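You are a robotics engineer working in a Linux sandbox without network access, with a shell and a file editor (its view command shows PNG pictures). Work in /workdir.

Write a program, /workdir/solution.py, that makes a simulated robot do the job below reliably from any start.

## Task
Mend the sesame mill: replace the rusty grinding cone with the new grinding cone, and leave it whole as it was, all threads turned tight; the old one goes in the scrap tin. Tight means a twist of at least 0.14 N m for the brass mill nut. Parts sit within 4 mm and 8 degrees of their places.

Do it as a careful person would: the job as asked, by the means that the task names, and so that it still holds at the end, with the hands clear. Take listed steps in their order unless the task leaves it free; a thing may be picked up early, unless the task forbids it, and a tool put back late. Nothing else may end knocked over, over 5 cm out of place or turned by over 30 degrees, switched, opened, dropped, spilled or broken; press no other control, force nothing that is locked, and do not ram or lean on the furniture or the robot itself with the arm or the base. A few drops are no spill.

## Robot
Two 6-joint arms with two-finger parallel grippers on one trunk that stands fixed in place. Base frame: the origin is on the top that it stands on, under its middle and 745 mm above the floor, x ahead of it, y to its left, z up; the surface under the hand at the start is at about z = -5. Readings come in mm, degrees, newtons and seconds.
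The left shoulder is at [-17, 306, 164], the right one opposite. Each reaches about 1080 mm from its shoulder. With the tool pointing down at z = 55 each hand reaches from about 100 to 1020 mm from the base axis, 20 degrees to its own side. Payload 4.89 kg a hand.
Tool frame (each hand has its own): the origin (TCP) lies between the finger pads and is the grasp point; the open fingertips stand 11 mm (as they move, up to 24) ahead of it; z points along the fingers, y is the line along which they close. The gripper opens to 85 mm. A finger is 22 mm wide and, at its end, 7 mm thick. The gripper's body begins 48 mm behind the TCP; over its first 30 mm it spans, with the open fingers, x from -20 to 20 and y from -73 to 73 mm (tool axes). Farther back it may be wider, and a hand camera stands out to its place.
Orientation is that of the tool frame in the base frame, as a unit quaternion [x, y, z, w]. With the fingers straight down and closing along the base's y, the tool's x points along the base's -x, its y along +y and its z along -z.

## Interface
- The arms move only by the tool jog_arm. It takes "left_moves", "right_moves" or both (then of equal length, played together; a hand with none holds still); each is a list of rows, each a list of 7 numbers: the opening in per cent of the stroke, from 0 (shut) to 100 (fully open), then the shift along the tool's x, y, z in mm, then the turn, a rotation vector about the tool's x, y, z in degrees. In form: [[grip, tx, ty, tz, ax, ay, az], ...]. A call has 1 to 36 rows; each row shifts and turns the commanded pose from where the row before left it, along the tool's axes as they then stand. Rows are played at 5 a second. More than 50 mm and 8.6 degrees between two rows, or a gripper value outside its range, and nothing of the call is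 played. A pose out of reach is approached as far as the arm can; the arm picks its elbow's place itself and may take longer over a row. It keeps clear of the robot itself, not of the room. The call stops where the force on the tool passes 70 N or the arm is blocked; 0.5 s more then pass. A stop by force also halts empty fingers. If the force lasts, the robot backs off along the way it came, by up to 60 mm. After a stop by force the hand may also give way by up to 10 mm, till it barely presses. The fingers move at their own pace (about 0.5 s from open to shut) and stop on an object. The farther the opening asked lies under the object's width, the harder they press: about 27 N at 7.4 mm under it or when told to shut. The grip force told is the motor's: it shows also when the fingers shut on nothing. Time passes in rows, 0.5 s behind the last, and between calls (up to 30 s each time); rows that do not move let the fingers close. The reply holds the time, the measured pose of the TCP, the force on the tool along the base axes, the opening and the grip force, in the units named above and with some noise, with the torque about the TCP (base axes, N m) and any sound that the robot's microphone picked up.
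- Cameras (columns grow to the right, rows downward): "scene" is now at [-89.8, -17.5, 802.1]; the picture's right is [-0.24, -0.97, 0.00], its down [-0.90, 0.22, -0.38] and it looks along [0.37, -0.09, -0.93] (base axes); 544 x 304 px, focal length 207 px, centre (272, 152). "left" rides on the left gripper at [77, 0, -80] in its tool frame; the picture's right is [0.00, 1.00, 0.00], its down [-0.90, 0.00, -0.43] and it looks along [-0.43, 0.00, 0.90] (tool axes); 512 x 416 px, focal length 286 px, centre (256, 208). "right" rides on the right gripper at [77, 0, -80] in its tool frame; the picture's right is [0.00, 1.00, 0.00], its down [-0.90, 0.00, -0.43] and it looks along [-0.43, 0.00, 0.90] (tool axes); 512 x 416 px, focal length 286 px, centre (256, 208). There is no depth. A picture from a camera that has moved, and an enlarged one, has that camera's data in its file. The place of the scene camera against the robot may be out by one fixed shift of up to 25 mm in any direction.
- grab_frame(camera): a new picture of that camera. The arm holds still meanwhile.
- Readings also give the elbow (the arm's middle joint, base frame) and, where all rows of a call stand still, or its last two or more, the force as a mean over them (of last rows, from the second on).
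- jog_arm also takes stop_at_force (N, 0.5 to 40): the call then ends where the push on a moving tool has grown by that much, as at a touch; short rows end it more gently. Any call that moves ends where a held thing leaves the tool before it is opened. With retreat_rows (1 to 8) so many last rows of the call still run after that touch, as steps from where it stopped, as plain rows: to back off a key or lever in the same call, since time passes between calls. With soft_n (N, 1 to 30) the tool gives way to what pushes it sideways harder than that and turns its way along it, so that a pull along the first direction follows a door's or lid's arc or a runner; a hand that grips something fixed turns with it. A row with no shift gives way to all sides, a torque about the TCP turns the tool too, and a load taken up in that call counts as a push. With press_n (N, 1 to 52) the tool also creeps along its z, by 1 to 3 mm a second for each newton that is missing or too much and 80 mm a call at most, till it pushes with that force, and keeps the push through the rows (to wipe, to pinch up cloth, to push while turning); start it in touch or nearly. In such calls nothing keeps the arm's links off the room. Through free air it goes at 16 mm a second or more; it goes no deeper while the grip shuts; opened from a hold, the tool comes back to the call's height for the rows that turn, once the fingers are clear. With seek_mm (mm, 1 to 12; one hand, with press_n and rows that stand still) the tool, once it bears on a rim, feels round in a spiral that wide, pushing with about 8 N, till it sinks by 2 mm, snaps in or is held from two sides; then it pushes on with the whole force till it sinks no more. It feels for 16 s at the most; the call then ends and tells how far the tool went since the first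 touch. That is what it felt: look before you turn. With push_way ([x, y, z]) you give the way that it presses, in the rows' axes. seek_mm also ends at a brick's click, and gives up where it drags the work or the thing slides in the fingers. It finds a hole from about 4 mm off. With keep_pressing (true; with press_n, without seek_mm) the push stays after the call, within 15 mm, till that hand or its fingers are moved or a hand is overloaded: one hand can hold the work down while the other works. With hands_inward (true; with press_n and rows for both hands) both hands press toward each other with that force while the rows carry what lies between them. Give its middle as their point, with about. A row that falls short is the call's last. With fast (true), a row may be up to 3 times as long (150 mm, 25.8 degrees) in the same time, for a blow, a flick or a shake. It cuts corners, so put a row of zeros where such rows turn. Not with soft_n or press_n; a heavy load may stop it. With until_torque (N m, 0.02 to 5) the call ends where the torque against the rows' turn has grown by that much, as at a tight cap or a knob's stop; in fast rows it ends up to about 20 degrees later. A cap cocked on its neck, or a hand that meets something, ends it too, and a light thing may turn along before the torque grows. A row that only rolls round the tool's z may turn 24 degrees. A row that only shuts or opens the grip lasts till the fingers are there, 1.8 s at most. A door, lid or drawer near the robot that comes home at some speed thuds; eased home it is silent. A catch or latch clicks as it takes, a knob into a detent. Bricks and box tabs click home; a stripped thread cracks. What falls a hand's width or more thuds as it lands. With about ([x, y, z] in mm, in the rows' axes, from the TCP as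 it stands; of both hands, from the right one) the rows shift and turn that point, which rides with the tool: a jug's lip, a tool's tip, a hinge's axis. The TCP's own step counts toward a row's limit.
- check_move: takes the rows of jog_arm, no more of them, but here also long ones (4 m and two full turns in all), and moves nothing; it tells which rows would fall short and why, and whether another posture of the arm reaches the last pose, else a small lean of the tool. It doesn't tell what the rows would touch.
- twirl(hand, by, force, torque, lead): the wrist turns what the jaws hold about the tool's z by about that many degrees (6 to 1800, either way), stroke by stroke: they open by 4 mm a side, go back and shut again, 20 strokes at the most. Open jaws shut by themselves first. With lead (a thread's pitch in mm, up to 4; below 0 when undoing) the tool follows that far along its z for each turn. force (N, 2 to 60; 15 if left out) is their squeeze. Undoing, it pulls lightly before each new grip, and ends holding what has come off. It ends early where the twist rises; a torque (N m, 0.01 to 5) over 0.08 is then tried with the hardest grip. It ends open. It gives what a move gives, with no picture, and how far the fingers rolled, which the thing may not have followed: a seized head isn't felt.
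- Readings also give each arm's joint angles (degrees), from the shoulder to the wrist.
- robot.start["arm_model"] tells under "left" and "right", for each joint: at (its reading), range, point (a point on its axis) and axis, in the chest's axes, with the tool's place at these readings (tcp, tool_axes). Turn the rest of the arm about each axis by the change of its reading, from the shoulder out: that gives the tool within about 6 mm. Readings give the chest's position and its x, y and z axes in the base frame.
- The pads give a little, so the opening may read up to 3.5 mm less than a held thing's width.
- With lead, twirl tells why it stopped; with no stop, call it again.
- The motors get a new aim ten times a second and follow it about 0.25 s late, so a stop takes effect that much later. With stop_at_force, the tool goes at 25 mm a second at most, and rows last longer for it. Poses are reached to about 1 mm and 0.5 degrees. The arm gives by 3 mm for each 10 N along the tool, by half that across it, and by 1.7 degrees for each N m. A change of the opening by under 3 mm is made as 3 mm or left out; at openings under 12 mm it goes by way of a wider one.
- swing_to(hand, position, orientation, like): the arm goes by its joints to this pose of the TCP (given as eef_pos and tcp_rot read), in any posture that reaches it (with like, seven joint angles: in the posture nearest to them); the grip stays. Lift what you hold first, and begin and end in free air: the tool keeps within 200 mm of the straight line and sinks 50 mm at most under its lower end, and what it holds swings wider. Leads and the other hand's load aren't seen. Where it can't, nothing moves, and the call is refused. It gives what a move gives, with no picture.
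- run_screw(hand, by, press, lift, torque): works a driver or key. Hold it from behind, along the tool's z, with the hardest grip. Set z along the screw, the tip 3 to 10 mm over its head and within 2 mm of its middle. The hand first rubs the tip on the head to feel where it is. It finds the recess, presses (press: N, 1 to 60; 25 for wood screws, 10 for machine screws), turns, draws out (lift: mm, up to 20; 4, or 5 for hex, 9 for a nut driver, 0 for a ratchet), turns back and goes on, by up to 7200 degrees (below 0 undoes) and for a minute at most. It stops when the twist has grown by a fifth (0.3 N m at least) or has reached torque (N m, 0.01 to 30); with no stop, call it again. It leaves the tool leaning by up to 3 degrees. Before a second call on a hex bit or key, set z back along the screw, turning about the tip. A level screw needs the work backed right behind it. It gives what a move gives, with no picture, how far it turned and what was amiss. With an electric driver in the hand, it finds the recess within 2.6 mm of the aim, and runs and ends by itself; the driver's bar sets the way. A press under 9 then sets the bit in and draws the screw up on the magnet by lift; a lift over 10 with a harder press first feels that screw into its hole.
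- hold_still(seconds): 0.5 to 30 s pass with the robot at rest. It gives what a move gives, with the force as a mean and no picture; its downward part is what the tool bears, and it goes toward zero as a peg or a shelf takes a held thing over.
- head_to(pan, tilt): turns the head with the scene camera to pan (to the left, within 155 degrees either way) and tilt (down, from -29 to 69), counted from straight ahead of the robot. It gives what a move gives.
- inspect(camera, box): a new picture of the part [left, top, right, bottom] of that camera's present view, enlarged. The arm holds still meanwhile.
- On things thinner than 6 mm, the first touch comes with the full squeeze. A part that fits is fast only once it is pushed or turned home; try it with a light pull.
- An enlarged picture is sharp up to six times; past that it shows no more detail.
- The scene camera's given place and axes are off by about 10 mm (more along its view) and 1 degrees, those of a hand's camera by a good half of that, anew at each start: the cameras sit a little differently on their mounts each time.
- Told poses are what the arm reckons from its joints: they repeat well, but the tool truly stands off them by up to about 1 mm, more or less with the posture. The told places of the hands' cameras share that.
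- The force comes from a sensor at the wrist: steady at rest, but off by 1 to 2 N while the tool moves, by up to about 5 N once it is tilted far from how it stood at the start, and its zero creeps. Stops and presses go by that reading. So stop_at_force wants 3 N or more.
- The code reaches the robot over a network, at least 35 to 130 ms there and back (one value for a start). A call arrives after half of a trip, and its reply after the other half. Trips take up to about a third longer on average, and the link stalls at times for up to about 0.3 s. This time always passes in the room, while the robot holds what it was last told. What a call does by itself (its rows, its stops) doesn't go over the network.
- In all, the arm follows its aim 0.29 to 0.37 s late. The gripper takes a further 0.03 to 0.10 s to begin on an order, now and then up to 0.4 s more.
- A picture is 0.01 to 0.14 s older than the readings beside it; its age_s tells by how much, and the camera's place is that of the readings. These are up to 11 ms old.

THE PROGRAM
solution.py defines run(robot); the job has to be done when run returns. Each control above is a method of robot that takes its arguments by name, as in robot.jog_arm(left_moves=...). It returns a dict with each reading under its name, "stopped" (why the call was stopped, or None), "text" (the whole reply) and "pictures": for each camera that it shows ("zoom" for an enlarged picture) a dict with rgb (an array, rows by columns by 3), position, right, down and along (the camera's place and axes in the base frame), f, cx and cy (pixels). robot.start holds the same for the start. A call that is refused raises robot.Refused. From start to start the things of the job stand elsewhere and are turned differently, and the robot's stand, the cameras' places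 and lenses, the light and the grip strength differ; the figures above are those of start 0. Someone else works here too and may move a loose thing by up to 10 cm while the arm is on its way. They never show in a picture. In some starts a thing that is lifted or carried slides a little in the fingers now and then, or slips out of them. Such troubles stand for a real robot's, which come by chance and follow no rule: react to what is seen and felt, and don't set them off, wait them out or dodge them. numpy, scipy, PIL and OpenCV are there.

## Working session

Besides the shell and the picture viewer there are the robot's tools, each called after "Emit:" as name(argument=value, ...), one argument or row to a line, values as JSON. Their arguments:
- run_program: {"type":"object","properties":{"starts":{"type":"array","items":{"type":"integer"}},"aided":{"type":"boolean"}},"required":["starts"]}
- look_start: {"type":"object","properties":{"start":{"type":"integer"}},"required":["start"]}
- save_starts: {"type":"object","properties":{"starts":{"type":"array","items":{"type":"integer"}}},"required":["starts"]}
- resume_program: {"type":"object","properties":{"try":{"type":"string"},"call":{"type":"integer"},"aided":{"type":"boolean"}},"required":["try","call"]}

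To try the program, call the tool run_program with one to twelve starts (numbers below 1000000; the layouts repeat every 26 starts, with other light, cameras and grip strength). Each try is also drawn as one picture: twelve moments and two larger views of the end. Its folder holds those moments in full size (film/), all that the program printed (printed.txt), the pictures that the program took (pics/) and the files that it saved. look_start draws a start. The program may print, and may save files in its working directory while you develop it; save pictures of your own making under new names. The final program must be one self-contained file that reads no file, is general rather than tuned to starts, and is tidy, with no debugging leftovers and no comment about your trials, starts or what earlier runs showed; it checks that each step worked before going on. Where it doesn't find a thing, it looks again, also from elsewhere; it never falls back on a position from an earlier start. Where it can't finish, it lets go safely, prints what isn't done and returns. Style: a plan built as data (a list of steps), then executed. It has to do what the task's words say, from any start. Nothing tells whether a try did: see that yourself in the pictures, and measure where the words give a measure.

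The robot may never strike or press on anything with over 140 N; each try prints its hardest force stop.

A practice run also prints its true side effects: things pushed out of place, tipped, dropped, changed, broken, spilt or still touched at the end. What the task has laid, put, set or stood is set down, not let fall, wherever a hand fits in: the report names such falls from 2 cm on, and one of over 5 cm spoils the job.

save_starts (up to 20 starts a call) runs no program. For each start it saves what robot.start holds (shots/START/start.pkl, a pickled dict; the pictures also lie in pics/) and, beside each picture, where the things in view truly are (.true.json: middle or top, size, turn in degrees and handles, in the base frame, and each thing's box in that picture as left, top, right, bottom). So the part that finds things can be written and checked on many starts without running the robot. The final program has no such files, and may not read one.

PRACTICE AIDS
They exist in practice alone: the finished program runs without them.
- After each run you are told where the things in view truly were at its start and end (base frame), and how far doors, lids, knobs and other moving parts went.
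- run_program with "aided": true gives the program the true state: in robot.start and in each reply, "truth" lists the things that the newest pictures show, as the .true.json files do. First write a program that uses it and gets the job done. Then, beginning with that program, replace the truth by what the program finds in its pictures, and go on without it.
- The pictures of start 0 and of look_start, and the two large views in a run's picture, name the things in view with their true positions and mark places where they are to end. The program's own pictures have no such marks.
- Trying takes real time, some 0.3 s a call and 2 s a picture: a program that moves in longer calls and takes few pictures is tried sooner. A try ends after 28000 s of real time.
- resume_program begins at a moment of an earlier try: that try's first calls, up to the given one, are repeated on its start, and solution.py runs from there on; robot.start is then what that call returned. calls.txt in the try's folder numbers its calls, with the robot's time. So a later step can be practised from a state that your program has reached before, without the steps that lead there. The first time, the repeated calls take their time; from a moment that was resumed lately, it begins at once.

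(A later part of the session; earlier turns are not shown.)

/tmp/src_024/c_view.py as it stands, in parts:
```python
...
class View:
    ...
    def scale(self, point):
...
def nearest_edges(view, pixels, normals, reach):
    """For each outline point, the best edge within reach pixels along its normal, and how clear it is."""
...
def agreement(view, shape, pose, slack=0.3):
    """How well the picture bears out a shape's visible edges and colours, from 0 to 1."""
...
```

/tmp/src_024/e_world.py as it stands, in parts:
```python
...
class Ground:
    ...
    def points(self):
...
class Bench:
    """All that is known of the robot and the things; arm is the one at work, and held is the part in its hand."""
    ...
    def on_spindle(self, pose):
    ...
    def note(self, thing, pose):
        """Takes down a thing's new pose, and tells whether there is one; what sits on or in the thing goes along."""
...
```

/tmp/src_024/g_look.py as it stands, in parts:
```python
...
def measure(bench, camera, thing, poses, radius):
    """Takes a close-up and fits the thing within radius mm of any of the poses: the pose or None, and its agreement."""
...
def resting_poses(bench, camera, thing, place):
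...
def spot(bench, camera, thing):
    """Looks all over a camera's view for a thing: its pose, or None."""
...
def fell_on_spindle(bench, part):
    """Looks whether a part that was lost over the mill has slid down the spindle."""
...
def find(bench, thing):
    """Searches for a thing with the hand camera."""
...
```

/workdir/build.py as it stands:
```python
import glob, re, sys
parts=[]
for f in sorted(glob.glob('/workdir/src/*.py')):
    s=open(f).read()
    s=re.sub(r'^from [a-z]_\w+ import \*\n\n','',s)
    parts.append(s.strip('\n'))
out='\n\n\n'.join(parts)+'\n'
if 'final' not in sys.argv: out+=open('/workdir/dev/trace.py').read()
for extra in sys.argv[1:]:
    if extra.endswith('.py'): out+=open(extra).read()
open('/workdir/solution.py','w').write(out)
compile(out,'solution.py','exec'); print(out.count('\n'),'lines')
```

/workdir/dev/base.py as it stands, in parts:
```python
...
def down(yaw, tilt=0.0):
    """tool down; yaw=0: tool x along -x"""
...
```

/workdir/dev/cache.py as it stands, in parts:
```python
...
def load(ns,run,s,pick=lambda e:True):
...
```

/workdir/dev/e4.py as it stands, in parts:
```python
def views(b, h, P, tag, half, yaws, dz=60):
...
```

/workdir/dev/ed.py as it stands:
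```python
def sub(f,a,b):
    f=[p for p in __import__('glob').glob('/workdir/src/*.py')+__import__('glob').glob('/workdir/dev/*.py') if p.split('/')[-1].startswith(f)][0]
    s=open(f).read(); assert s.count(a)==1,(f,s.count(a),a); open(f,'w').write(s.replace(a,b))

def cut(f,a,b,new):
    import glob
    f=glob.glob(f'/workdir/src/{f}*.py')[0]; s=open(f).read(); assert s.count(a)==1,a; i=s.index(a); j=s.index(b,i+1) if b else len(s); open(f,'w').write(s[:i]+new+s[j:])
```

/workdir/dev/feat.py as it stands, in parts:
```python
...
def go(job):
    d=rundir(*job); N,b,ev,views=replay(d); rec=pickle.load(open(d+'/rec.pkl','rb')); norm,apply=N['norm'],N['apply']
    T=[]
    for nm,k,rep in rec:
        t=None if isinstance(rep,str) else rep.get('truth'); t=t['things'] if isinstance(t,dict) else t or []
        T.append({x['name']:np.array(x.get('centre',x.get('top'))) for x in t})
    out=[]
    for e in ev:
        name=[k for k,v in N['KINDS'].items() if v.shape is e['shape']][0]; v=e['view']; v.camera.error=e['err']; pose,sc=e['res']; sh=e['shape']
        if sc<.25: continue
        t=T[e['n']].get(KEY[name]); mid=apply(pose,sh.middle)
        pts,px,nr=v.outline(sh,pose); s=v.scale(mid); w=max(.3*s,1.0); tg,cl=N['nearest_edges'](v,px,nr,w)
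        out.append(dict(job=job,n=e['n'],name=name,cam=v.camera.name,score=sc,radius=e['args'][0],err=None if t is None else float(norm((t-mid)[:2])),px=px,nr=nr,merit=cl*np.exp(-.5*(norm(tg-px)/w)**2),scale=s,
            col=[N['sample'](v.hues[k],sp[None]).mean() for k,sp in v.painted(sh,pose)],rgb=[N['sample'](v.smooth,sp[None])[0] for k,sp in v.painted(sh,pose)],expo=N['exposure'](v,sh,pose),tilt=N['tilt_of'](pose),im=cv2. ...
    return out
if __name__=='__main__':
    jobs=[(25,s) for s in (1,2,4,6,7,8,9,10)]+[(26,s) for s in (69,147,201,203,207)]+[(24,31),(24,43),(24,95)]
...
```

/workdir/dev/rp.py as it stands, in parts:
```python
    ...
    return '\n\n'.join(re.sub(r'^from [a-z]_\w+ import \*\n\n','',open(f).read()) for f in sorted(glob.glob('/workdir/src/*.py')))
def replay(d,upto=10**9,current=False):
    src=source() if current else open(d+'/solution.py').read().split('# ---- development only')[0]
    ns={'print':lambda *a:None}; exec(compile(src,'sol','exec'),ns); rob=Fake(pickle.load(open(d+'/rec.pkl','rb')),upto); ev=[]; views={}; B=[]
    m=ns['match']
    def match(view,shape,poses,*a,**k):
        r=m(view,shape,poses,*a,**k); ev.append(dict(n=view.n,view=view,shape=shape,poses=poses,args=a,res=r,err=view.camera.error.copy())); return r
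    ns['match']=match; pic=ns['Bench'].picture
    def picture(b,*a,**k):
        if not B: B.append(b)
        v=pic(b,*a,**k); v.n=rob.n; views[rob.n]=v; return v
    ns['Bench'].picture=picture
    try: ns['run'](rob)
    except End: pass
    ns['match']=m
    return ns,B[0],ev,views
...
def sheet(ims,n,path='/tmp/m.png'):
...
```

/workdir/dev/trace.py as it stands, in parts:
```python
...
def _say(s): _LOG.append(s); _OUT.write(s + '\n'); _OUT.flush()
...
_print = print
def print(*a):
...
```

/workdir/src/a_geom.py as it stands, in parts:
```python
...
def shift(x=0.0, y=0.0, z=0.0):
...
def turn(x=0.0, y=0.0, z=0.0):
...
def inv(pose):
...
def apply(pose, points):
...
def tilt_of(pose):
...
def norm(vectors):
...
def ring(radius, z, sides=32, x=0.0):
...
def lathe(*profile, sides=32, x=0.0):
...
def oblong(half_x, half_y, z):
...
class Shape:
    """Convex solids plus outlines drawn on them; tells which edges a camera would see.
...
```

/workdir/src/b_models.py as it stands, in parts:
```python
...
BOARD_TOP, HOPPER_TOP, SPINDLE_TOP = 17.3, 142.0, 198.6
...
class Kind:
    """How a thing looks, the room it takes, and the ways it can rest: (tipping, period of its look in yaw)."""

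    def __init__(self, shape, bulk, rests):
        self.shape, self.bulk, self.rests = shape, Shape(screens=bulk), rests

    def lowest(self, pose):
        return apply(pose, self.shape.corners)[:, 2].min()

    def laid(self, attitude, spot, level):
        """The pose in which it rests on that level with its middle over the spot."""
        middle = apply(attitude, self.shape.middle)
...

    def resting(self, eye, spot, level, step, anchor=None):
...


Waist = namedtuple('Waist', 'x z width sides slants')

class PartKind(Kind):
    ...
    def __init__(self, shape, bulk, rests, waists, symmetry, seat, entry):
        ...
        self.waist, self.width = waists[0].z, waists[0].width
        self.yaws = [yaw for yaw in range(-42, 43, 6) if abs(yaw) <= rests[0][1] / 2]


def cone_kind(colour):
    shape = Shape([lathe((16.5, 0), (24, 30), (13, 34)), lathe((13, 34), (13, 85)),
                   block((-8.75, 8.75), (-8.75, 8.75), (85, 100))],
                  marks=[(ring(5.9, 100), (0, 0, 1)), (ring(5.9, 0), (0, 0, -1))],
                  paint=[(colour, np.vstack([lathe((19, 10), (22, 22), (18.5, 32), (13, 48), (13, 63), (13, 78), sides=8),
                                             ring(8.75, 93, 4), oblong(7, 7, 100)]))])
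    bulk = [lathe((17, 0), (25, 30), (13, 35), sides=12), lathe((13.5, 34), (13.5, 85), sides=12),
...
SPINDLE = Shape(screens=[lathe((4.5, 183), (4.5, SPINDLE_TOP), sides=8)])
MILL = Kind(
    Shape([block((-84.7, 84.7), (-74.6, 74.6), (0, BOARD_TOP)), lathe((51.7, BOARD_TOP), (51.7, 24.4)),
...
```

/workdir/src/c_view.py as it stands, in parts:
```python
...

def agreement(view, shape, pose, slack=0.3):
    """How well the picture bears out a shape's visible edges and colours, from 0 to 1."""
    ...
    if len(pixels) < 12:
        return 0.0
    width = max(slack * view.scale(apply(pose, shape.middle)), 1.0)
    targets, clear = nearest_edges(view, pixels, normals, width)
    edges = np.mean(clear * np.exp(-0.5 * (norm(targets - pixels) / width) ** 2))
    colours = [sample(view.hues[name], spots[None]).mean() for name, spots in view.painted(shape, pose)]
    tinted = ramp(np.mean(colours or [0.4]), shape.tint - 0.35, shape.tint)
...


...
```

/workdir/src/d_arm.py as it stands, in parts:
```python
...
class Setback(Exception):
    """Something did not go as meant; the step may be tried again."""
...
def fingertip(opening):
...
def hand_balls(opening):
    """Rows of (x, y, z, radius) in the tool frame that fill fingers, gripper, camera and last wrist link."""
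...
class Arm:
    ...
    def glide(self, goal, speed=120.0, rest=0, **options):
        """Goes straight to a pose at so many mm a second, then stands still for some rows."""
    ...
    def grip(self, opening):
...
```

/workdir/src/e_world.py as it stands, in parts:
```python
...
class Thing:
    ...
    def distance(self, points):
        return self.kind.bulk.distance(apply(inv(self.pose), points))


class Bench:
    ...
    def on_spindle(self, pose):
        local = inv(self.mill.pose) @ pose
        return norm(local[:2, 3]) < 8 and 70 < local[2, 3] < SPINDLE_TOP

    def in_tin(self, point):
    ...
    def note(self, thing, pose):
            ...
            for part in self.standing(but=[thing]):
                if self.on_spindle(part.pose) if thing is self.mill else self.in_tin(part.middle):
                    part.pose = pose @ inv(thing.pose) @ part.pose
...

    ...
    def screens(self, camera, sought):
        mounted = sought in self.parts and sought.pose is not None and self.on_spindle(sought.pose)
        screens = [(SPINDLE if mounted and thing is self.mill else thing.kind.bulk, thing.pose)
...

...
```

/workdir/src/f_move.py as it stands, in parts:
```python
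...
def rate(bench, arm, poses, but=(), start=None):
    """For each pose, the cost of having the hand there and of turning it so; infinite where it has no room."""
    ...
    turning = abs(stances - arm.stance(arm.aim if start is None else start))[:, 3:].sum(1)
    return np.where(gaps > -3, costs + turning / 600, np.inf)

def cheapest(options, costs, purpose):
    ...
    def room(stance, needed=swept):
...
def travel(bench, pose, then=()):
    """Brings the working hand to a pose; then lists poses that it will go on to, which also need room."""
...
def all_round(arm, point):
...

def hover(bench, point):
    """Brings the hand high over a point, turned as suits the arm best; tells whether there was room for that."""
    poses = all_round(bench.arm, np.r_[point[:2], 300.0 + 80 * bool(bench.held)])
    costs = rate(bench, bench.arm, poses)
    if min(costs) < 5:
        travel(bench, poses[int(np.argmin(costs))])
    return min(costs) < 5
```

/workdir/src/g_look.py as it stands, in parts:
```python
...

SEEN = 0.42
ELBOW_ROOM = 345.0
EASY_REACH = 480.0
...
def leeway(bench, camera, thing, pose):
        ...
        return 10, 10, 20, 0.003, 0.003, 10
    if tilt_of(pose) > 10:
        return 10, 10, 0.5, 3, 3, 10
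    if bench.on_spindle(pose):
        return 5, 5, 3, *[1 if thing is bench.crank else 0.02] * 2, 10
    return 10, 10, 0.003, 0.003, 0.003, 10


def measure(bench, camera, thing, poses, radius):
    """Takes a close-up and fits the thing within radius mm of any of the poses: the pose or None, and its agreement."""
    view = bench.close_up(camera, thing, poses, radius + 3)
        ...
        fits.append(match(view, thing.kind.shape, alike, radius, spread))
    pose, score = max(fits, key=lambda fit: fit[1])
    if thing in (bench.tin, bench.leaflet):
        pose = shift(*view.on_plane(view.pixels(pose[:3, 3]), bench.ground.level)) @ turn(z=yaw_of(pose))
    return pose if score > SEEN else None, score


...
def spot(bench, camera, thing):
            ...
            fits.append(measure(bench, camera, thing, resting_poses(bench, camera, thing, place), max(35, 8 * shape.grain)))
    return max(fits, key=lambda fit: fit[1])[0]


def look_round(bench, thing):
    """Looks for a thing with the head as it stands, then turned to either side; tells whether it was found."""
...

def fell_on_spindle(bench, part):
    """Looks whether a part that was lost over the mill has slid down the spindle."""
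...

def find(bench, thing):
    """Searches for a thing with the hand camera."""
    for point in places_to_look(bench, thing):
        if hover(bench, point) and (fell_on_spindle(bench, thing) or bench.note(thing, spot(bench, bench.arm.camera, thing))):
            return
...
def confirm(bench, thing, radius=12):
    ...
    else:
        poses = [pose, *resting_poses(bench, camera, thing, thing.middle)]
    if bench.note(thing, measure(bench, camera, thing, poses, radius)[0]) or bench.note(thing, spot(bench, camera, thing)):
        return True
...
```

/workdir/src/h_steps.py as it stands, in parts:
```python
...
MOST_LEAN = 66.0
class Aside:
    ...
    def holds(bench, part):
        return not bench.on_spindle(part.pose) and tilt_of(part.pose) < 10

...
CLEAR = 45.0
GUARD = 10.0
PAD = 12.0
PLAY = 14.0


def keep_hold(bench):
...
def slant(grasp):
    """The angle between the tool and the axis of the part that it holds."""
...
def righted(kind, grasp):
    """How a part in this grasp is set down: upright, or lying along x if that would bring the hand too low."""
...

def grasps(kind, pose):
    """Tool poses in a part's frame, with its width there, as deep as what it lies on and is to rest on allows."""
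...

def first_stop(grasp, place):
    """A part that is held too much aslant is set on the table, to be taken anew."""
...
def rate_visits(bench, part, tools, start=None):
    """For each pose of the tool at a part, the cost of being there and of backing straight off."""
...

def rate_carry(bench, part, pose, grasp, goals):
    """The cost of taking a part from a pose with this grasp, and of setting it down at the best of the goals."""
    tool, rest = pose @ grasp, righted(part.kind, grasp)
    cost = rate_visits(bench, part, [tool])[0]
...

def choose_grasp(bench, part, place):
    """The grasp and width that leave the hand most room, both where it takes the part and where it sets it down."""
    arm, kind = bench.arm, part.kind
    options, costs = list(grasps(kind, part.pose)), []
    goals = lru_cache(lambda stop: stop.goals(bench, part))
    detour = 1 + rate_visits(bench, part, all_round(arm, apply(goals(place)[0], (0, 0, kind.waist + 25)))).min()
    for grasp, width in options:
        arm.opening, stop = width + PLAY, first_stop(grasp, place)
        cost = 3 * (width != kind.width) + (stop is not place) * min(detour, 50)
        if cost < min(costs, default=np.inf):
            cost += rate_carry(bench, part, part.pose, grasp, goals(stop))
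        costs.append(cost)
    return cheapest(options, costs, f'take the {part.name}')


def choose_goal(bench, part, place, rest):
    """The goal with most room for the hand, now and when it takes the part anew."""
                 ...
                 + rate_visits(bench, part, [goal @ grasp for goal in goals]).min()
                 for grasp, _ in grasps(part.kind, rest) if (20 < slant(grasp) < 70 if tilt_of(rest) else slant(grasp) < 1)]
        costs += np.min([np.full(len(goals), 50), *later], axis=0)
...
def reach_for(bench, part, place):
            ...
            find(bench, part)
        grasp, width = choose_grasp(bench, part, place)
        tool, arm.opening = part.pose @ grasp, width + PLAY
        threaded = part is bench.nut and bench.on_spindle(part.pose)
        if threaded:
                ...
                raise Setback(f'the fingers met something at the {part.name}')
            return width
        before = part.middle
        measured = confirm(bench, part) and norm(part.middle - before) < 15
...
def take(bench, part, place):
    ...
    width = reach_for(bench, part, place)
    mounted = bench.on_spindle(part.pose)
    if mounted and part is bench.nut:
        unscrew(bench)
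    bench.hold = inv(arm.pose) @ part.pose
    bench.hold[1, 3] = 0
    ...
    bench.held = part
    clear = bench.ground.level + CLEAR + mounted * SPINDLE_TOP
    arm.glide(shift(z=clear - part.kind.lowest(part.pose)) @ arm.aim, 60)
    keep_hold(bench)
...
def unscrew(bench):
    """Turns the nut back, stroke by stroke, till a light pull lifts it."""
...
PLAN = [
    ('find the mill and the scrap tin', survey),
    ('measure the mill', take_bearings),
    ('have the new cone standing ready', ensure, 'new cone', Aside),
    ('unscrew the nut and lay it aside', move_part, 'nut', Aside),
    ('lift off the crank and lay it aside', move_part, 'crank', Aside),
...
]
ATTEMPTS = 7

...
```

```bash
cd /workdir && pkill -f dev/feat.py; python - <<'EOF'
import sys; sys.path.insert(0,'dev')
from ed import *
sub('rp',"def replay(d,upto=10**9,current=False):","def replay(d,upto=10**9,current=False,each=None):")
sub('rp',"err=view.camera.error.copy())); return r","err=view.camera.error.copy()))\n        if each: each(ns,ev.pop())\n        return r")
sub('rp',"v.n=rob.n; views[rob.n]=v; return v","v.n=rob.n; views[0 if each else rob.n]=v; return v")
sub('feat',"N,b,ev,views=replay(d); rec=pickle.load(open(d+'/rec.pkl','rb')); norm,apply=N['norm'],N['apply']","rec=pickle.load(open(d+'/rec.pkl','rb'))")
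sub('feat',"    for e in ev:\n","    del rec\n    def each(N,e):\n        norm,apply=N['norm'],N['apply']\n")
sub('feat',"if sc<.25: continue","if sc<.25: return")
sub('feat',"    return out\n","    replay(d,each=each); print(job,len(out),flush=True)\n    return out\n")
EOF
OMP_NUM_THREADS=1 python dev/feat.py 2>&1 | tail -20
```

```text
Still running in the background as job /tmp/bash_jobs.1000/13eff6ca09e2 (pid 9257).
```

```bash
cd /workdir && cat > /tmp/t12.py <<'EOF'
import pickle,numpy as np,cv2
from scipy.spatial.distance import cdist
np.set_printoptions(precision=2,suppress=True,linewidth=200)
F=pickle.load(open('/tmp/feat.pkl','rb')); print(len(F))
ramp=lambda v,a,b:np.clip((v-a)/(b-a),0,1)
def weights(f,r=1.5): return 1/np.maximum(1-cdist(f['px'],f['px'])/(r*f['scale']),0).sum(1)
def tint(f,lo=.4): return lo+(1-lo)*ramp(np.mean(f['col'] or [.4]),.05,.4)
def s0(f): return f['score']
def s1(f): return np.average(f['merit'],weights=weights(f))*tint(f)*f['expo']
def s2(f):
    w=weights(f); a=np.arctan2(f['nr'][:,1],f['nr'][:,0])
    return min(np.average(f['merit'],weights=w*np.cos(a-k*np.pi/8)**2+1e-9) for k in range(8))*tint(f)*f['expo']
S=[s0,s1,s2]
if __name__=='__main__':
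  for name in ('nut','crank','rusty cone','new cone','mill','scrap tin','leaflet'):
    for scene in (0,1):
        G={}
        for f in F:
            if f['name']==name and (f['cam']=='scene')==scene and f['radius']!=8: G.setdefault((f['job'],f['n'],f['err'] is not None and f['err']<(45 if scene or name=='mill' else 12)),[]).append(f)
        print(name,'scene' if scene else 'hand')
        for s in S:
            t=np.sort([max(map(s,g)) for k,g in G.items() if k[2]]); x=np.sort([max(map(s,g)) for k,g in G.items() if not k[2]])[::-1]
            if len(t): print('  ',s.__name__,'T',len(t),t[:5],np.percentile(t,[10,25,50]),'F',len(x),x[:5])
EOF
python /tmp/t12.py
```

```text
937
nut hand
   s0 T 94 [0.4  0.52 0.57 0.61 0.66] [0.76 0.82 0.84] F 10 [0.76 0.74 0.53 0.51 0.45]
   s1 T 94 [0.38 0.54 0.58 0.66 0.66] [0.77 0.81 0.85] F 10 [0.76 0.72 0.37 0.34 0.32]
   s2 T 94 [0.29 0.51 0.54 0.62 0.63] [0.74 0.79 0.81] F 10 [0.7  0.68 0.34 0.08 0.06]
nut scene
   s0 T 1 [0.85] [0.85 0.85 0.85] F 4 [0.41 0.34 0.34 0.27]
   s1 T 1 [0.83] [0.83 0.83 0.83] F 4 [0.33 0.29 0.24 0.24]
   s2 T 1 [0.8] [0.8 0.8 0.8] F 4 [0.15 0.12 0.07 0.04]
crank hand
   s0 T 56 [0.46 0.47 0.49 0.52 0.52] [0.53 0.56 0.7 ] F 12 [0.4  0.38 0.33 0.31 0.31]
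   s1 T 56 [0.44 0.45 0.49 0.5  0.5 ] [0.51 0.54 0.68] F 12 [0.4  0.37 0.32 0.3  0.29]
   s2 T 56 [0.3  0.37 0.37 0.38 0.4 ] [0.41 0.5  0.62] F 12 [0.32 0.27 0.19 0.19 0.19]
crank scene
   s0 T 16 [0.52 0.54 0.54 0.54 0.55] [0.54 0.55 0.56] F 0 []
   s1 T 16 [0.49 0.51 0.51 0.51 0.52] [0.51 0.52 0.54] F 0 []
   s2 T 16 [0.42 0.43 0.43 0.43 0.46] [0.43 0.45 0.5 ] F 0 []
rusty cone hand
   s0 T 17 [0.68 0.7  0.71 0.74 0.74] [0.7  0.74 0.77] F 9 [0.47 0.43 0.42 0.41 0.36]
   s1 T 17 [0.72 0.73 0.73 0.73 0.74] [0.73 0.74 0.78] F 9 [0.4  0.36 0.34 0.3  0.29]
   s2 T 17 [0.69 0.69 0.7  0.7  0.7 ] [0.7  0.7  0.76] F 9 [0.38 0.35 0.25 0.24 0.17]
rusty cone scene
   s0 T 5 [0.6  0.61 0.63 0.63 0.64] [0.61 0.61 0.63] F 0 []
   s1 T 5 [0.62 0.62 0.63 0.63 0.64] [0.62 0.62 0.63] F 0 []
   s2 T 5 [0.55 0.55 0.56 0.56 0.58] [0.55 0.55 0.56] F 0 []
new cone hand
   s0 T 61 [0.36 0.43 0.47 0.51 0.52] [0.56 0.65 0.69] F 9 [0.38 0.35 0.33 0.31 0.29]
   s1 T 61 [0.36 0.44 0.48 0.51 0.52] [0.59 0.67 0.7 ] F 9 [0.29 0.26 0.26 0.25 0.24]
   s2 T 61 [0.34 0.36 0.46 0.47 0.49] [0.57 0.61 0.65] F 9 [0.19 0.17 0.16 0.16 0.15]
new cone scene
   s0 T 17 [0.37 0.5  0.53 0.53 0.58] [0.51 0.58 0.62] F 9 [0.4  0.39 0.39 0.34 0.33]
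   s1 T 17 [0.38 0.51 0.54 0.55 0.59] [0.53 0.59 0.64] F 9 [0.33 0.32 0.3  0.29 0.29]
   s2 T 17 [0.35 0.44 0.48 0.5  0.56] [0.46 0.56 0.61] F 9 [0.27 0.23 0.22 0.2  0.18]
mill hand
   s0 T 220 [0.61 0.66 0.67 0.67 0.69] [0.71 0.74 0.76] F 0 []
   s1 T 220 [0.63 0.65 0.67 0.68 0.69] [0.72 0.74 0.77] F 0 []
   s2 T 220 [0.6  0.61 0.62 0.62 0.62] [0.66 0.7  0.73] F 0 []
mill scene
   s0 T 32 [0.55 0.57 0.59 0.6  0.6 ] [0.6  0.63 0.65] F 4 [0.38 0.3  0.3  0.28]
   s1 T 32 [0.56 0.57 0.58 0.59 0.61] [0.59 0.62 0.65] F 4 [0.35 0.3  0.28 0.26]
   s2 T 32 [0.5  0.51 0.52 0.52 0.53] [0.52 0.56 0.61] F 4 [0.33 0.26 0.24 0.2 ]
scrap tin hand
   s0 T 7 [0.74 0.78 0.79 0.84 0.85] [0.77 0.79 0.84] F 0 []
   s1 T 7 [0.74 0.78 0.79 0.84 0.85] [0.77 0.79 0.84] F 0 []
   s2 T 7 [0.68 0.7  0.76 0.77 0.83] [0.69 0.73 0.77] F 0 []
scrap tin scene
   s0 T 16 [0.68 0.7  0.74 0.74 0.77] [0.72 0.76 0.79] F 0 []
   s1 T 16 [0.68 0.69 0.74 0.74 0.77] [0.72 0.76 0.79] F 0 []
   s2 T 16 [0.61 0.64 0.67 0.71 0.73] [0.66 0.73 0.75] F 0 []
leaflet hand
leaflet scene
   s0 T 11 [0.69 0.71 0.73 0.73 0.74] [0.71 0.73 0.74] F 5 [0.75 0.73 0.73 0.7  0.63]
   s1 T 11 [0.64 0.65 0.68 0.69 0.69] [0.65 0.69 0.69] F 5 [0.7  0.7  0.68 0.65 0.59]
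   s2 T 11 [0.48 0.55 0.55 0.56 0.57] [0.55 0.56 0.57] F 5 [0.59 0.59 0.57 0.52 0.4 ]
```

```bash
cd /workdir && cat > /tmp/t13.py <<'EOF'
import sys; sys.path.insert(0,'/tmp'); sys.path.insert(0,'/workdir/dev')
from t12 import *
from rp import sheet
G={}
for f in F:
    if f['name'] in ('nut','crank','rusty cone','new cone') and f['cam']!='scene': G.setdefault((f['job'],f['n']),[]).append(f)
B=[max(g,key=s1) for g in G.values()]
for r in (4,8,12,25,35):
    t=sorted([f for f in B if f['radius']==r and f['err'] is not None and f['err']<12],key=s1); print(r,len(t),[(f['name'][:3],round(float(s1(f)),2)) for f in t[:8]])
x=sorted([f for f in B if f['radius']!=8 and (f['err'] is None or f['err']>=12)],key=s1)[::-1][:6]
t=sorted([f for f in B if f['radius']>8 and f['err'] is not None and f['err']<12],key=s1)[:6]
print([(f['name'],f['err'],round(float(s1(f)),2)) for f in x])
sheet([cv2.imdecode(f['im'],1) for f in x+t],6)
EOF
python /tmp/t13.py
```

```text
937
4 76 [('new', 0.36), ('nut', 0.38), ('new', 0.51), ('cra', 0.55), ('cra', 0.58), ('nut', 0.58), ('new', 0.59), ('new', 0.6)]
8 143 [('new', 0.42), ('new', 0.43), ('rus', 0.53), ('rus', 0.54), ('rus', 0.55), ('new', 0.55), ('rus', 0.55), ('rus', 0.56)]
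12 96 [('new', 0.66), ('new', 0.67), ('new', 0.67), ('new', 0.68), ('new', 0.68), ('new', 0.68), ('cra', 0.68), ('new', 0.69)]
25 18 [('new', 0.48), ('new', 0.66), ('new', 0.67), ('new', 0.68), ('new', 0.69), ('new', 0.69), ('new', 0.7), ('new', 0.7)]
35 22 [('new', 0.44), ('new', 0.52), ('nut', 0.54), ('new', 0.57), ('new', 0.6), ('new', 0.65), ('nut', 0.66), ('new', 0.67)]
[('nut', None, 0.76), ('nut', None, 0.72), ('rusty cone', 400.53960975246, 0.4), ('nut', 314.4121855340423, 0.37), ('rusty cone', 401.9924669961706, 0.36), ('rusty cone', 271.1886290505063, 0.34)]
```

View /tmp/m.png

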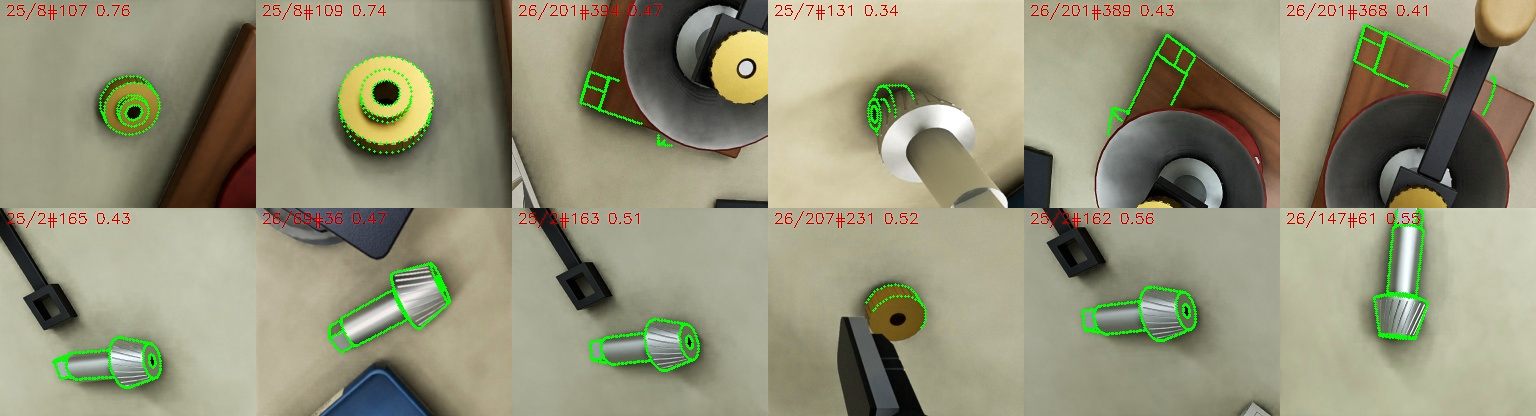

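```bash
cd /workdir && cp -r src /tmp/src_026 && cat > /tmp/e18.py <<'EOF'
import sys; sys.path.insert(0,'/workdir/dev')
from ed import *
sub('c', """    width = max(slack * view.scale(apply(pose, shape.middle)), 1.0)
    targets, clear = nearest_edges(view, pixels, normals, width)
    edges = np.mean(clear * np.exp(-0.5 * (norm(targets - pixels) / width) ** 2))
""", """    scale = view.scale(apply(pose, shape.middle))
    width = max(0.3 * scale, 1.0)
    targets, clear = nearest_edges(view, pixels, normals, width)
    overlap = ramp(cdist(pixels, pixels), 1.5 * scale, 0).sum(1)
    edges = np.average(clear * np.exp(-0.5 * (norm(targets - pixels) / width) ** 2), weights=1 / overlap)
""")
sub('c', "def agreement(view, shape, pose, slack=0.3):", "def agreement(view, shape, pose):")

# hollow hopper
sub('b_', '''    """How a thing looks, the room it takes, and the ways it can rest: (tipping, period of its look in yaw)."""

    def __init__(self, shape, bulk, rests):
        self.shape, self.bulk, self.rests = shape, Shape(screens=bulk), rests
''', '''    """How a thing looks, the room it takes, and the ways it can rest: (tipping, period of its look in yaw)."""

    def __init__(self, shape, bulk, rests):
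        self.shape, self.bulk, self.rests = shape, Shape(screens=bulk), rests

    def distance(self, points):
        return self.bulk.distance(points)
''')
sub('b_', '''Waist = namedtuple(''', '''class MillKind(Kind):
    """The mill's body, whose hopper is hollow round the spindle."""

    hollow = Shape(screens=[lathe((30, 114), (83, 171), sides=16)])

    def distance(self, points):
        return np.maximum(self.bulk.distance(points), np.minimum(-self.hollow.distance(points), norm(points[..., :2]) - 5))


Waist = namedtuple(''')
sub('b_', "MILL = Kind(", "MILL = MillKind(")
sub('b_', '''rests[0][1] / 2]

''', '''rests[0][1] / 2]

    def tumbled(self, point, anchor, most_tilt):
        """Poses of all attitudes up to that tilt, with the anchor at a point."""
        return [shift(*point) @ turn(z=heading) @ turn(y=tilt) @ turn(z=roll) @ inv(shift(*anchor))
                for tilt in range(20, most_tilt + 1, 20) for heading in np.arange(0, 360, 20 / np.sin(np.radians(tilt)))
                for roll in range(0, self.rests[0][1], 24)]

''')

sub('e_', "return self.kind.bulk.distance(apply(inv(self.pose), points))", "return self.kind.distance(apply(inv(self.pose), points))")
sub('e_', """        return norm(local[:2, 3]) < 8 and 70 < local[2, 3] < SPINDLE_TOP
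""", """        return norm(local[:2, 3]) < 8 and 70 < local[2, 3] < SPINDLE_TOP and tilt_of(pose) < 10

    def on_mill(self, pose):
        \"\"\"Tells whether a part is up on the mill, be it on the spindle or anyhow in the hopper.\"\"\"
        local = inv(self.mill.pose) @ pose
        return norm(local[:2, 3]) < 100 and 70 < local[2, 3] < SPINDLE_TOP + 15
""")
sub('e_', "if self.on_spindle(part.pose) if thing is self.mill", "if self.on_mill(part.pose) if thing is self.mill")
sub('e_', "sought.pose is not None and self.on_spindle(sought.pose)", "sought.pose is not None and self.on_mill(sought.pose)")

sub('f_', "return np.where(gaps > -3, costs + turning / 600, np.inf)", "return np.where((gaps > -3) & (costs < 36), costs + turning / 600, np.inf)")
cut('f', "def hover(bench, point):", None, '''def hover(bench, point):
    """Brings the hand high over a point, or near there, turned as suits the arm; tells whether there was room."""
    over = np.r_[point[:2], 300.0 + 80 * bool(bench.held)]
    for spots in ([over], over + ring(110, 0, 8)):
        poses = [pose for spot in spots for pose in all_round(bench.arm, spot)]
        costs = rate(bench, bench.arm, poses)
        if min(costs) < 5:
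            travel(bench, poses[int(np.argmin(costs))])
            return True
    return False
''')

sub('g_', "SEEN = 0.42\n", "SEEN, SURELY_SEEN = 0.42, 0.5\n")
sub('g_', """    if tilt_of(pose) > 10:
        return 10, 10, 0.5, 3, 3, 10
    if bench.on_spindle(pose):
        return 5, 5, 3, *[1 if thing is bench.crank else 0.02] * 2, 10
""", """    if bench.on_spindle(pose):
        return 5, 5, 3, *[1 if thing is bench.crank else 0.02] * 2, 10
    if bench.on_mill(pose):
        return 10, 10, 10, 10, 10, 10
    if tilt_of(pose) > 10:
        return 10, 10, 0.5, 3, 3, 10
""")
sub('g_', """    return max(fits, key=lambda fit: fit[1])[0]


def look_round""", """    pose, score = max(fits, key=lambda fit: fit[1])
    return pose if score > SURELY_SEEN or not camera.calibrated else None


def look_round""")
cut('g', "def fell_on_spindle(bench, part):", "def find(", '''def fell_on_mill(bench, part):
    """Looks whether a part that was lost near the mill has slid down the spindle, hangs on it or lies in the hopper."""
    mill = bench.mill.pose
    if part.last_pose is None or max(norm((pose - mill)[:2, 3]) for pose in (part.last_pose, bench.arm.pose)) > 200:
        return False
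    seat, kind = bench.seat(part), part.kind
    rise = min(kind.entry, 15)
    guesses = [([seat @ shift(z=z) @ turn(z=yaw) for z in (0, rise) for yaw in range(0, kind.rests[0][1], 6)], 4),
               (kind.tumbled(apply(seat, (0, 0, rise + 10)), (0, 0, 8), 40), 12),
               (kind.tumbled(apply(mill, (0, 0, 120 + kind.shape.size.max() / 4)), kind.shape.middle, 160), 45)]
    part.pose = seat
    pose, score = max((measure(bench, bench.arm.camera, part, *guess) for guess in guesses), key=lambda fit: fit[1])
    part.pose = pose if score > SURELY_SEEN else None
    return part.pose is not None


''')
sub('g_', "(fell_on_spindle(bench, thing) or bench.note(thing, spot(bench, bench.arm.camera, thing)))", "(bench.note(thing, spot(bench, bench.arm.camera, thing)) or fell_on_mill(bench, thing))")
sub('g_', """    else:
        poses = [pose, *resting_poses(""", """    elif bench.on_mill(pose):
        poses = [pose]
    else:
        poses = [pose, *resting_poses(""")

# grasps
sub('h_', """PAD = 12.0
PLAY = 14.0
""", """Bite = namedtuple('Bite', 'x z play cost')
BITES = [Bite(0, 12, 14, 0), Bite(0, 18, 7, 4), Bite(-8, 18, 7, 5), Bite(8, 18, 7, 5)]
Grasp = namedtuple('Grasp', 'tool width opening cost')
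""")
cut('h', "def grasps(kind, pose):", "def first_stop", '''def grasps(kind, pose, bites=BITES):
    """Ways to take a part, as deep as what it lies on and is to rest on allows; tool is a pose in the part's frame.

    A bite tells where on the pads the part's waist is, and by how much the fingers open wider than that.
    """
    for bite, waist in product(bites, kind.waists):
        opening, reach = waist.width + bite.play, fingertip(waist.width)
        tips, hand = oblong(11, waist.width / 2 + 7, reach), hand_balls(opening)
        swings = sorted({way * angle for angle in waist.slants for way in (1, -1)}, key=abs)
        for swing, yaw in product(swings, waist.sides):
            tool = shift(waist.x, 0, waist.z) @ turn(z=yaw) @ turn(y=180 + swing) @ shift(-bite.x, 0, -bite.z)
            if abs((pose @ tool)[2, 1]) > 0.38:
                continue
            rests = [shift(z=-kind.lowest(pose)) @ pose, righted(kind, tool)]
            for rest in rests:
                tool = shift(*rest[2, :3] * max(0, 2.5 - apply(rest @ tool, tips)[:, 2].min())) @ tool
            centres, (x, _, z) = apply(tool, hand[:, :3]), apply(inv(tool), (waist.x, 0, waist.z))
            gaps = np.minimum(apply(rests[1], centres)[:, 2], kind.distance(centres)) - hand[:, 3]
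            if gaps.min() > -2 and abs(x) < 11 and z < reach - 3 and all(slant(rest @ tool) < MOST_LEAN for rest in rests):
                yield Grasp(tool, waist.width, opening, bite.cost + 3 * (waist.width != kind.width))


''')
cut('h', "def choose_grasp(bench, part, place):", "def choose_goal", '''def choose_grasp(bench, part, place):
    """The grasp that leaves the hand most room, both where it takes the part and where it sets it down."""
    arm, kind = bench.arm, part.kind
    options, costs = list(grasps(kind, part.pose)), []
    goals = lru_cache(lambda stop: stop.goals(bench, part))
    detour = 1 + rate_visits(bench, part, all_round(arm, apply(goals(place)[0], (0, 0, kind.waist + 25)))).min()
    for grasp in options:
        arm.opening, stop = grasp.opening, first_stop(grasp.tool, place)
        cost = grasp.cost + (stop is not place) * min(detour, 50)
        if cost < min(costs, default=np.inf):
            cost += rate_carry(bench, part, grasp.tool, goals(stop))
        costs.append(cost)
    return cheapest(options, costs, f'take the {part.name}')


''')
sub('h_', '''def rate_carry(bench, part, pose, grasp, goals):
    """The cost of taking a part from a pose with this grasp, and of setting it down at the best of the goals."""
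    tool, rest = pose @ grasp,''', '''def rate_carry(bench, part, grasp, goals):
    """The cost of taking a part with this grasp, and of setting it down at the best of the goals."""
    tool, rest = part.pose @ grasp,''')
sub('h_', """                 for grasp, _ in grasps(part.kind, rest) if (20""", """                 for grasp, *_ in grasps(part.kind, rest, BITES[:1])
                 if (20""")
sub('h_', """        grasp, width = choose_grasp(bench, part, place)
        tool, arm.opening = part.pose @ grasp, width + PLAY
""", """        grasp = choose_grasp(bench, part, place)
        tool, arm.opening = part.pose @ grasp.tool, grasp.opening
""")
sub('h_', "            return width\n", "            return grasp.width\n")
sub('h_', """    mounted = bench.on_spindle(part.pose)
    if mounted and part is bench.nut:
        unscrew(bench)
""", """    mounted = bench.on_mill(part.pose)
    if part is bench.nut and bench.on_spindle(part.pose):
        unscrew(bench)
""")
sub('h_', """    clear = bench.ground.level + CLEAR + mounted * SPINDLE_TOP
""", """    if mounted and norm((part.pose - bench.mill.pose)[:2, 3]) > 10:
        arm.glide(arm.aim @ shift(z=-60), 30)
        keep_hold(bench)
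    clear = bench.ground.level + CLEAR + mounted * SPINDLE_TOP
""")
sub('h_', "return not bench.on_spindle(part.pose) and tilt_of(part.pose) < 10", "return not bench.on_mill(part.pose) and tilt_of(part.pose) < 10")
sub('h_', "ATTEMPTS = 7", "ATTEMPTS = 10")
EOF
python /tmp/e18.py && python build.py && (OMP_NUM_THREADS=1 timeout 570 python dev/kin.py 2>&1 | cut -c1-200)
```

```text
1970 lines
(0, 0) 202s cpu22 Lnu0/0 Lne15/15 
(1, 0) 180s cpu20 Lnu0/0 
(2, 0) 175s cpu17 Lnu0/0 
(3, 0) 182s cpu18 Lnu0/0 Lru15/15 
(4, 0) 186s cpu22 Lnu0/0 
(5, 0) 183s cpu20 Lnu0/0 
(6, 0) 194s cpu20 Lnu0/0 
(7, 0) 180s cpu18 Rnu0/0 Rru15/15 
(8, 0) 187s cpu19 Lnu0/0 
(9, 0) 184s cpu19 Lnu0/0 
(10, 0) 185s cpu21 Lnu0/0 
(11, 0) 181s cpu20 Rnu0/0 Rru15/15 
(12, 0) 190s cpu20 Rnu0/0 
(13, 0) 182s cpu20 Lnu0/0 
(14, 0) 190s cpu20 Rnu0/0 Rru15/15 
(15, 0) 180s cpu21 Rnu0/0 Rru15/15 
(16, 0) 181s cpu18 Lnu0/0 
(17, 0) 237s cpu29 Lne75/24 Lne45/45 
(18, 0) 190s cpu20 Lnu0/0 
(19, 0) 179s cpu19 Rnu0/0 Rru15/15 
(20, 0) 178s cpu20 Rnu0/0 
(21, 0) 173s cpu21 Lnu0/0 
(22, 0) 209s cpu22 Rnu0/0 Rne15/15 
(23, 0) 175s cpu19 Lnu0/0 
(24, 0) 183s cpu19 Lnu0/0 
(25, 0) 181s cpu19 Lnu0/0 
(29, 0) 209s cpu19 Lnu0/0 Lru15/15 
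(33, 0) 178s cpu18 Rnu0/0 Rru15/15 
(38, 0) 189s cpu19 Rnu0/0 
(39, 0) 181s cpu19 Lnu0/0 
(40, 0) 191s cpu19 Rnu0/0 Rru15/15 
(41, 0) 183s cpu21 Rnu0/0 Rru15/15 
(42, 0) 185s cpu19 Lnu0/0 
(43, 0) 227s cpu24 Lne120/20 Lne60/60 
(46, 0) 182s cpu19 Rnu0/0 
(48, 0) 200s cpu21 Rnu0/0 Rne15/15 
(52, 0) 203s cpu20 Lnu0/0 Lne15/15 
(64, 0) 193s cpu19 Rnu0/0 
(69, 0) 218s cpu21 Lne60/60 
(78, 0) 196s cpu20 Lnu0/0 Lne15/15 
(95, 0) 186s cpu19 Rnu0/0 Rru15/15 
(104, 0) 0s cpu2  ['Not done: measure the mill; have the new cone', 'Setback: the hand has no room to look at the ']
(121, 0) 204s cpu22 Lne45/45 
(130, 0) 201s cpu20 Lnu0/0 Lne15/15 
(147, 0) 231s cpu25 Lne90/9 Lne60/60 
(156, 0) 0s cpu2  ['Not done: measure the mill; have the new cone', 'Setback: the hand has no room to look at the ']
(173, 0) 188s cpu20 Lnu0/0 
(182, 0) 0s cpu2  ['Not done: measure the mill; have the new cone', 'Setback: the hand has no room to look at the ']
(208, 0) 0s cpu2  ['Not done: measure the mill; have the new cone', 'Setback: the hand has no room to look at the ']
(234, 0) 209s cpu22 Lnu0/0 Lne15/15 
(260, 0) 203s cpu20 Lnu0/0 Lne15/15 
(286, 0) 0s cpu3  ['Not done: measure the mill; have the new cone', 'Setback: the hand has no room to look at the ']
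(312, 0) 201s cpu21 Lnu0/0 Lne15/15 
```

```bash
cd /workdir && sed -i 's/z < reach - 3 and/z < reach - 2 and/' src/h_steps.py && cat > dev/inject2.py <<'EOF'


# ---- development only: drops over the mill on purpose
_rng = None; _seen = set(); _SEED = 1; _which = []
_init = Bench.__init__
def _bench(s, robot):
    global _rng
    _init(s, robot); _rng = np.random.default_rng(int(np.asarray(robot.start['pictures']['scene']['rgb'])[::9, ::9].sum()) + _SEED)
    _which[:] = ['nut', 'crank', 'rusty cone', 'new cone'][int(_rng.choice([0, 0, 1, 2])):]
Bench.__init__ = _bench
def _drop(b):
    part, arm = b.held, b.arm
    if part.name in _which and part.name not in _seen and norm((arm.pose - b.mill.pose)[:2, 3]) < 20:
        _seen.add(part.name); a = _rng.uniform(0, 360); r = _rng.uniform(3, 30); h = _rng.uniform(0, 40)
        arm.glide(shift(*apply(turn(z=a), (r, 0, -h))) @ arm.aim); arm.grip(arm.width + 12); arm.grip(0)
        _print('DROP', part.name, round(r), round(45 - h)); _say('## DROP %s' % part.name)
        raise Setback('left the tool')
_put, _lower = put, lower
def put(b, *a): _drop(b); return _put(b, *a)
def lower(b, *a): _drop(b); return _lower(b, *a)
PLAN[7:] = []; ATTEMPTS = 4
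EOF
python build.py dev/inject2.py
```

```text
1991 lines
```

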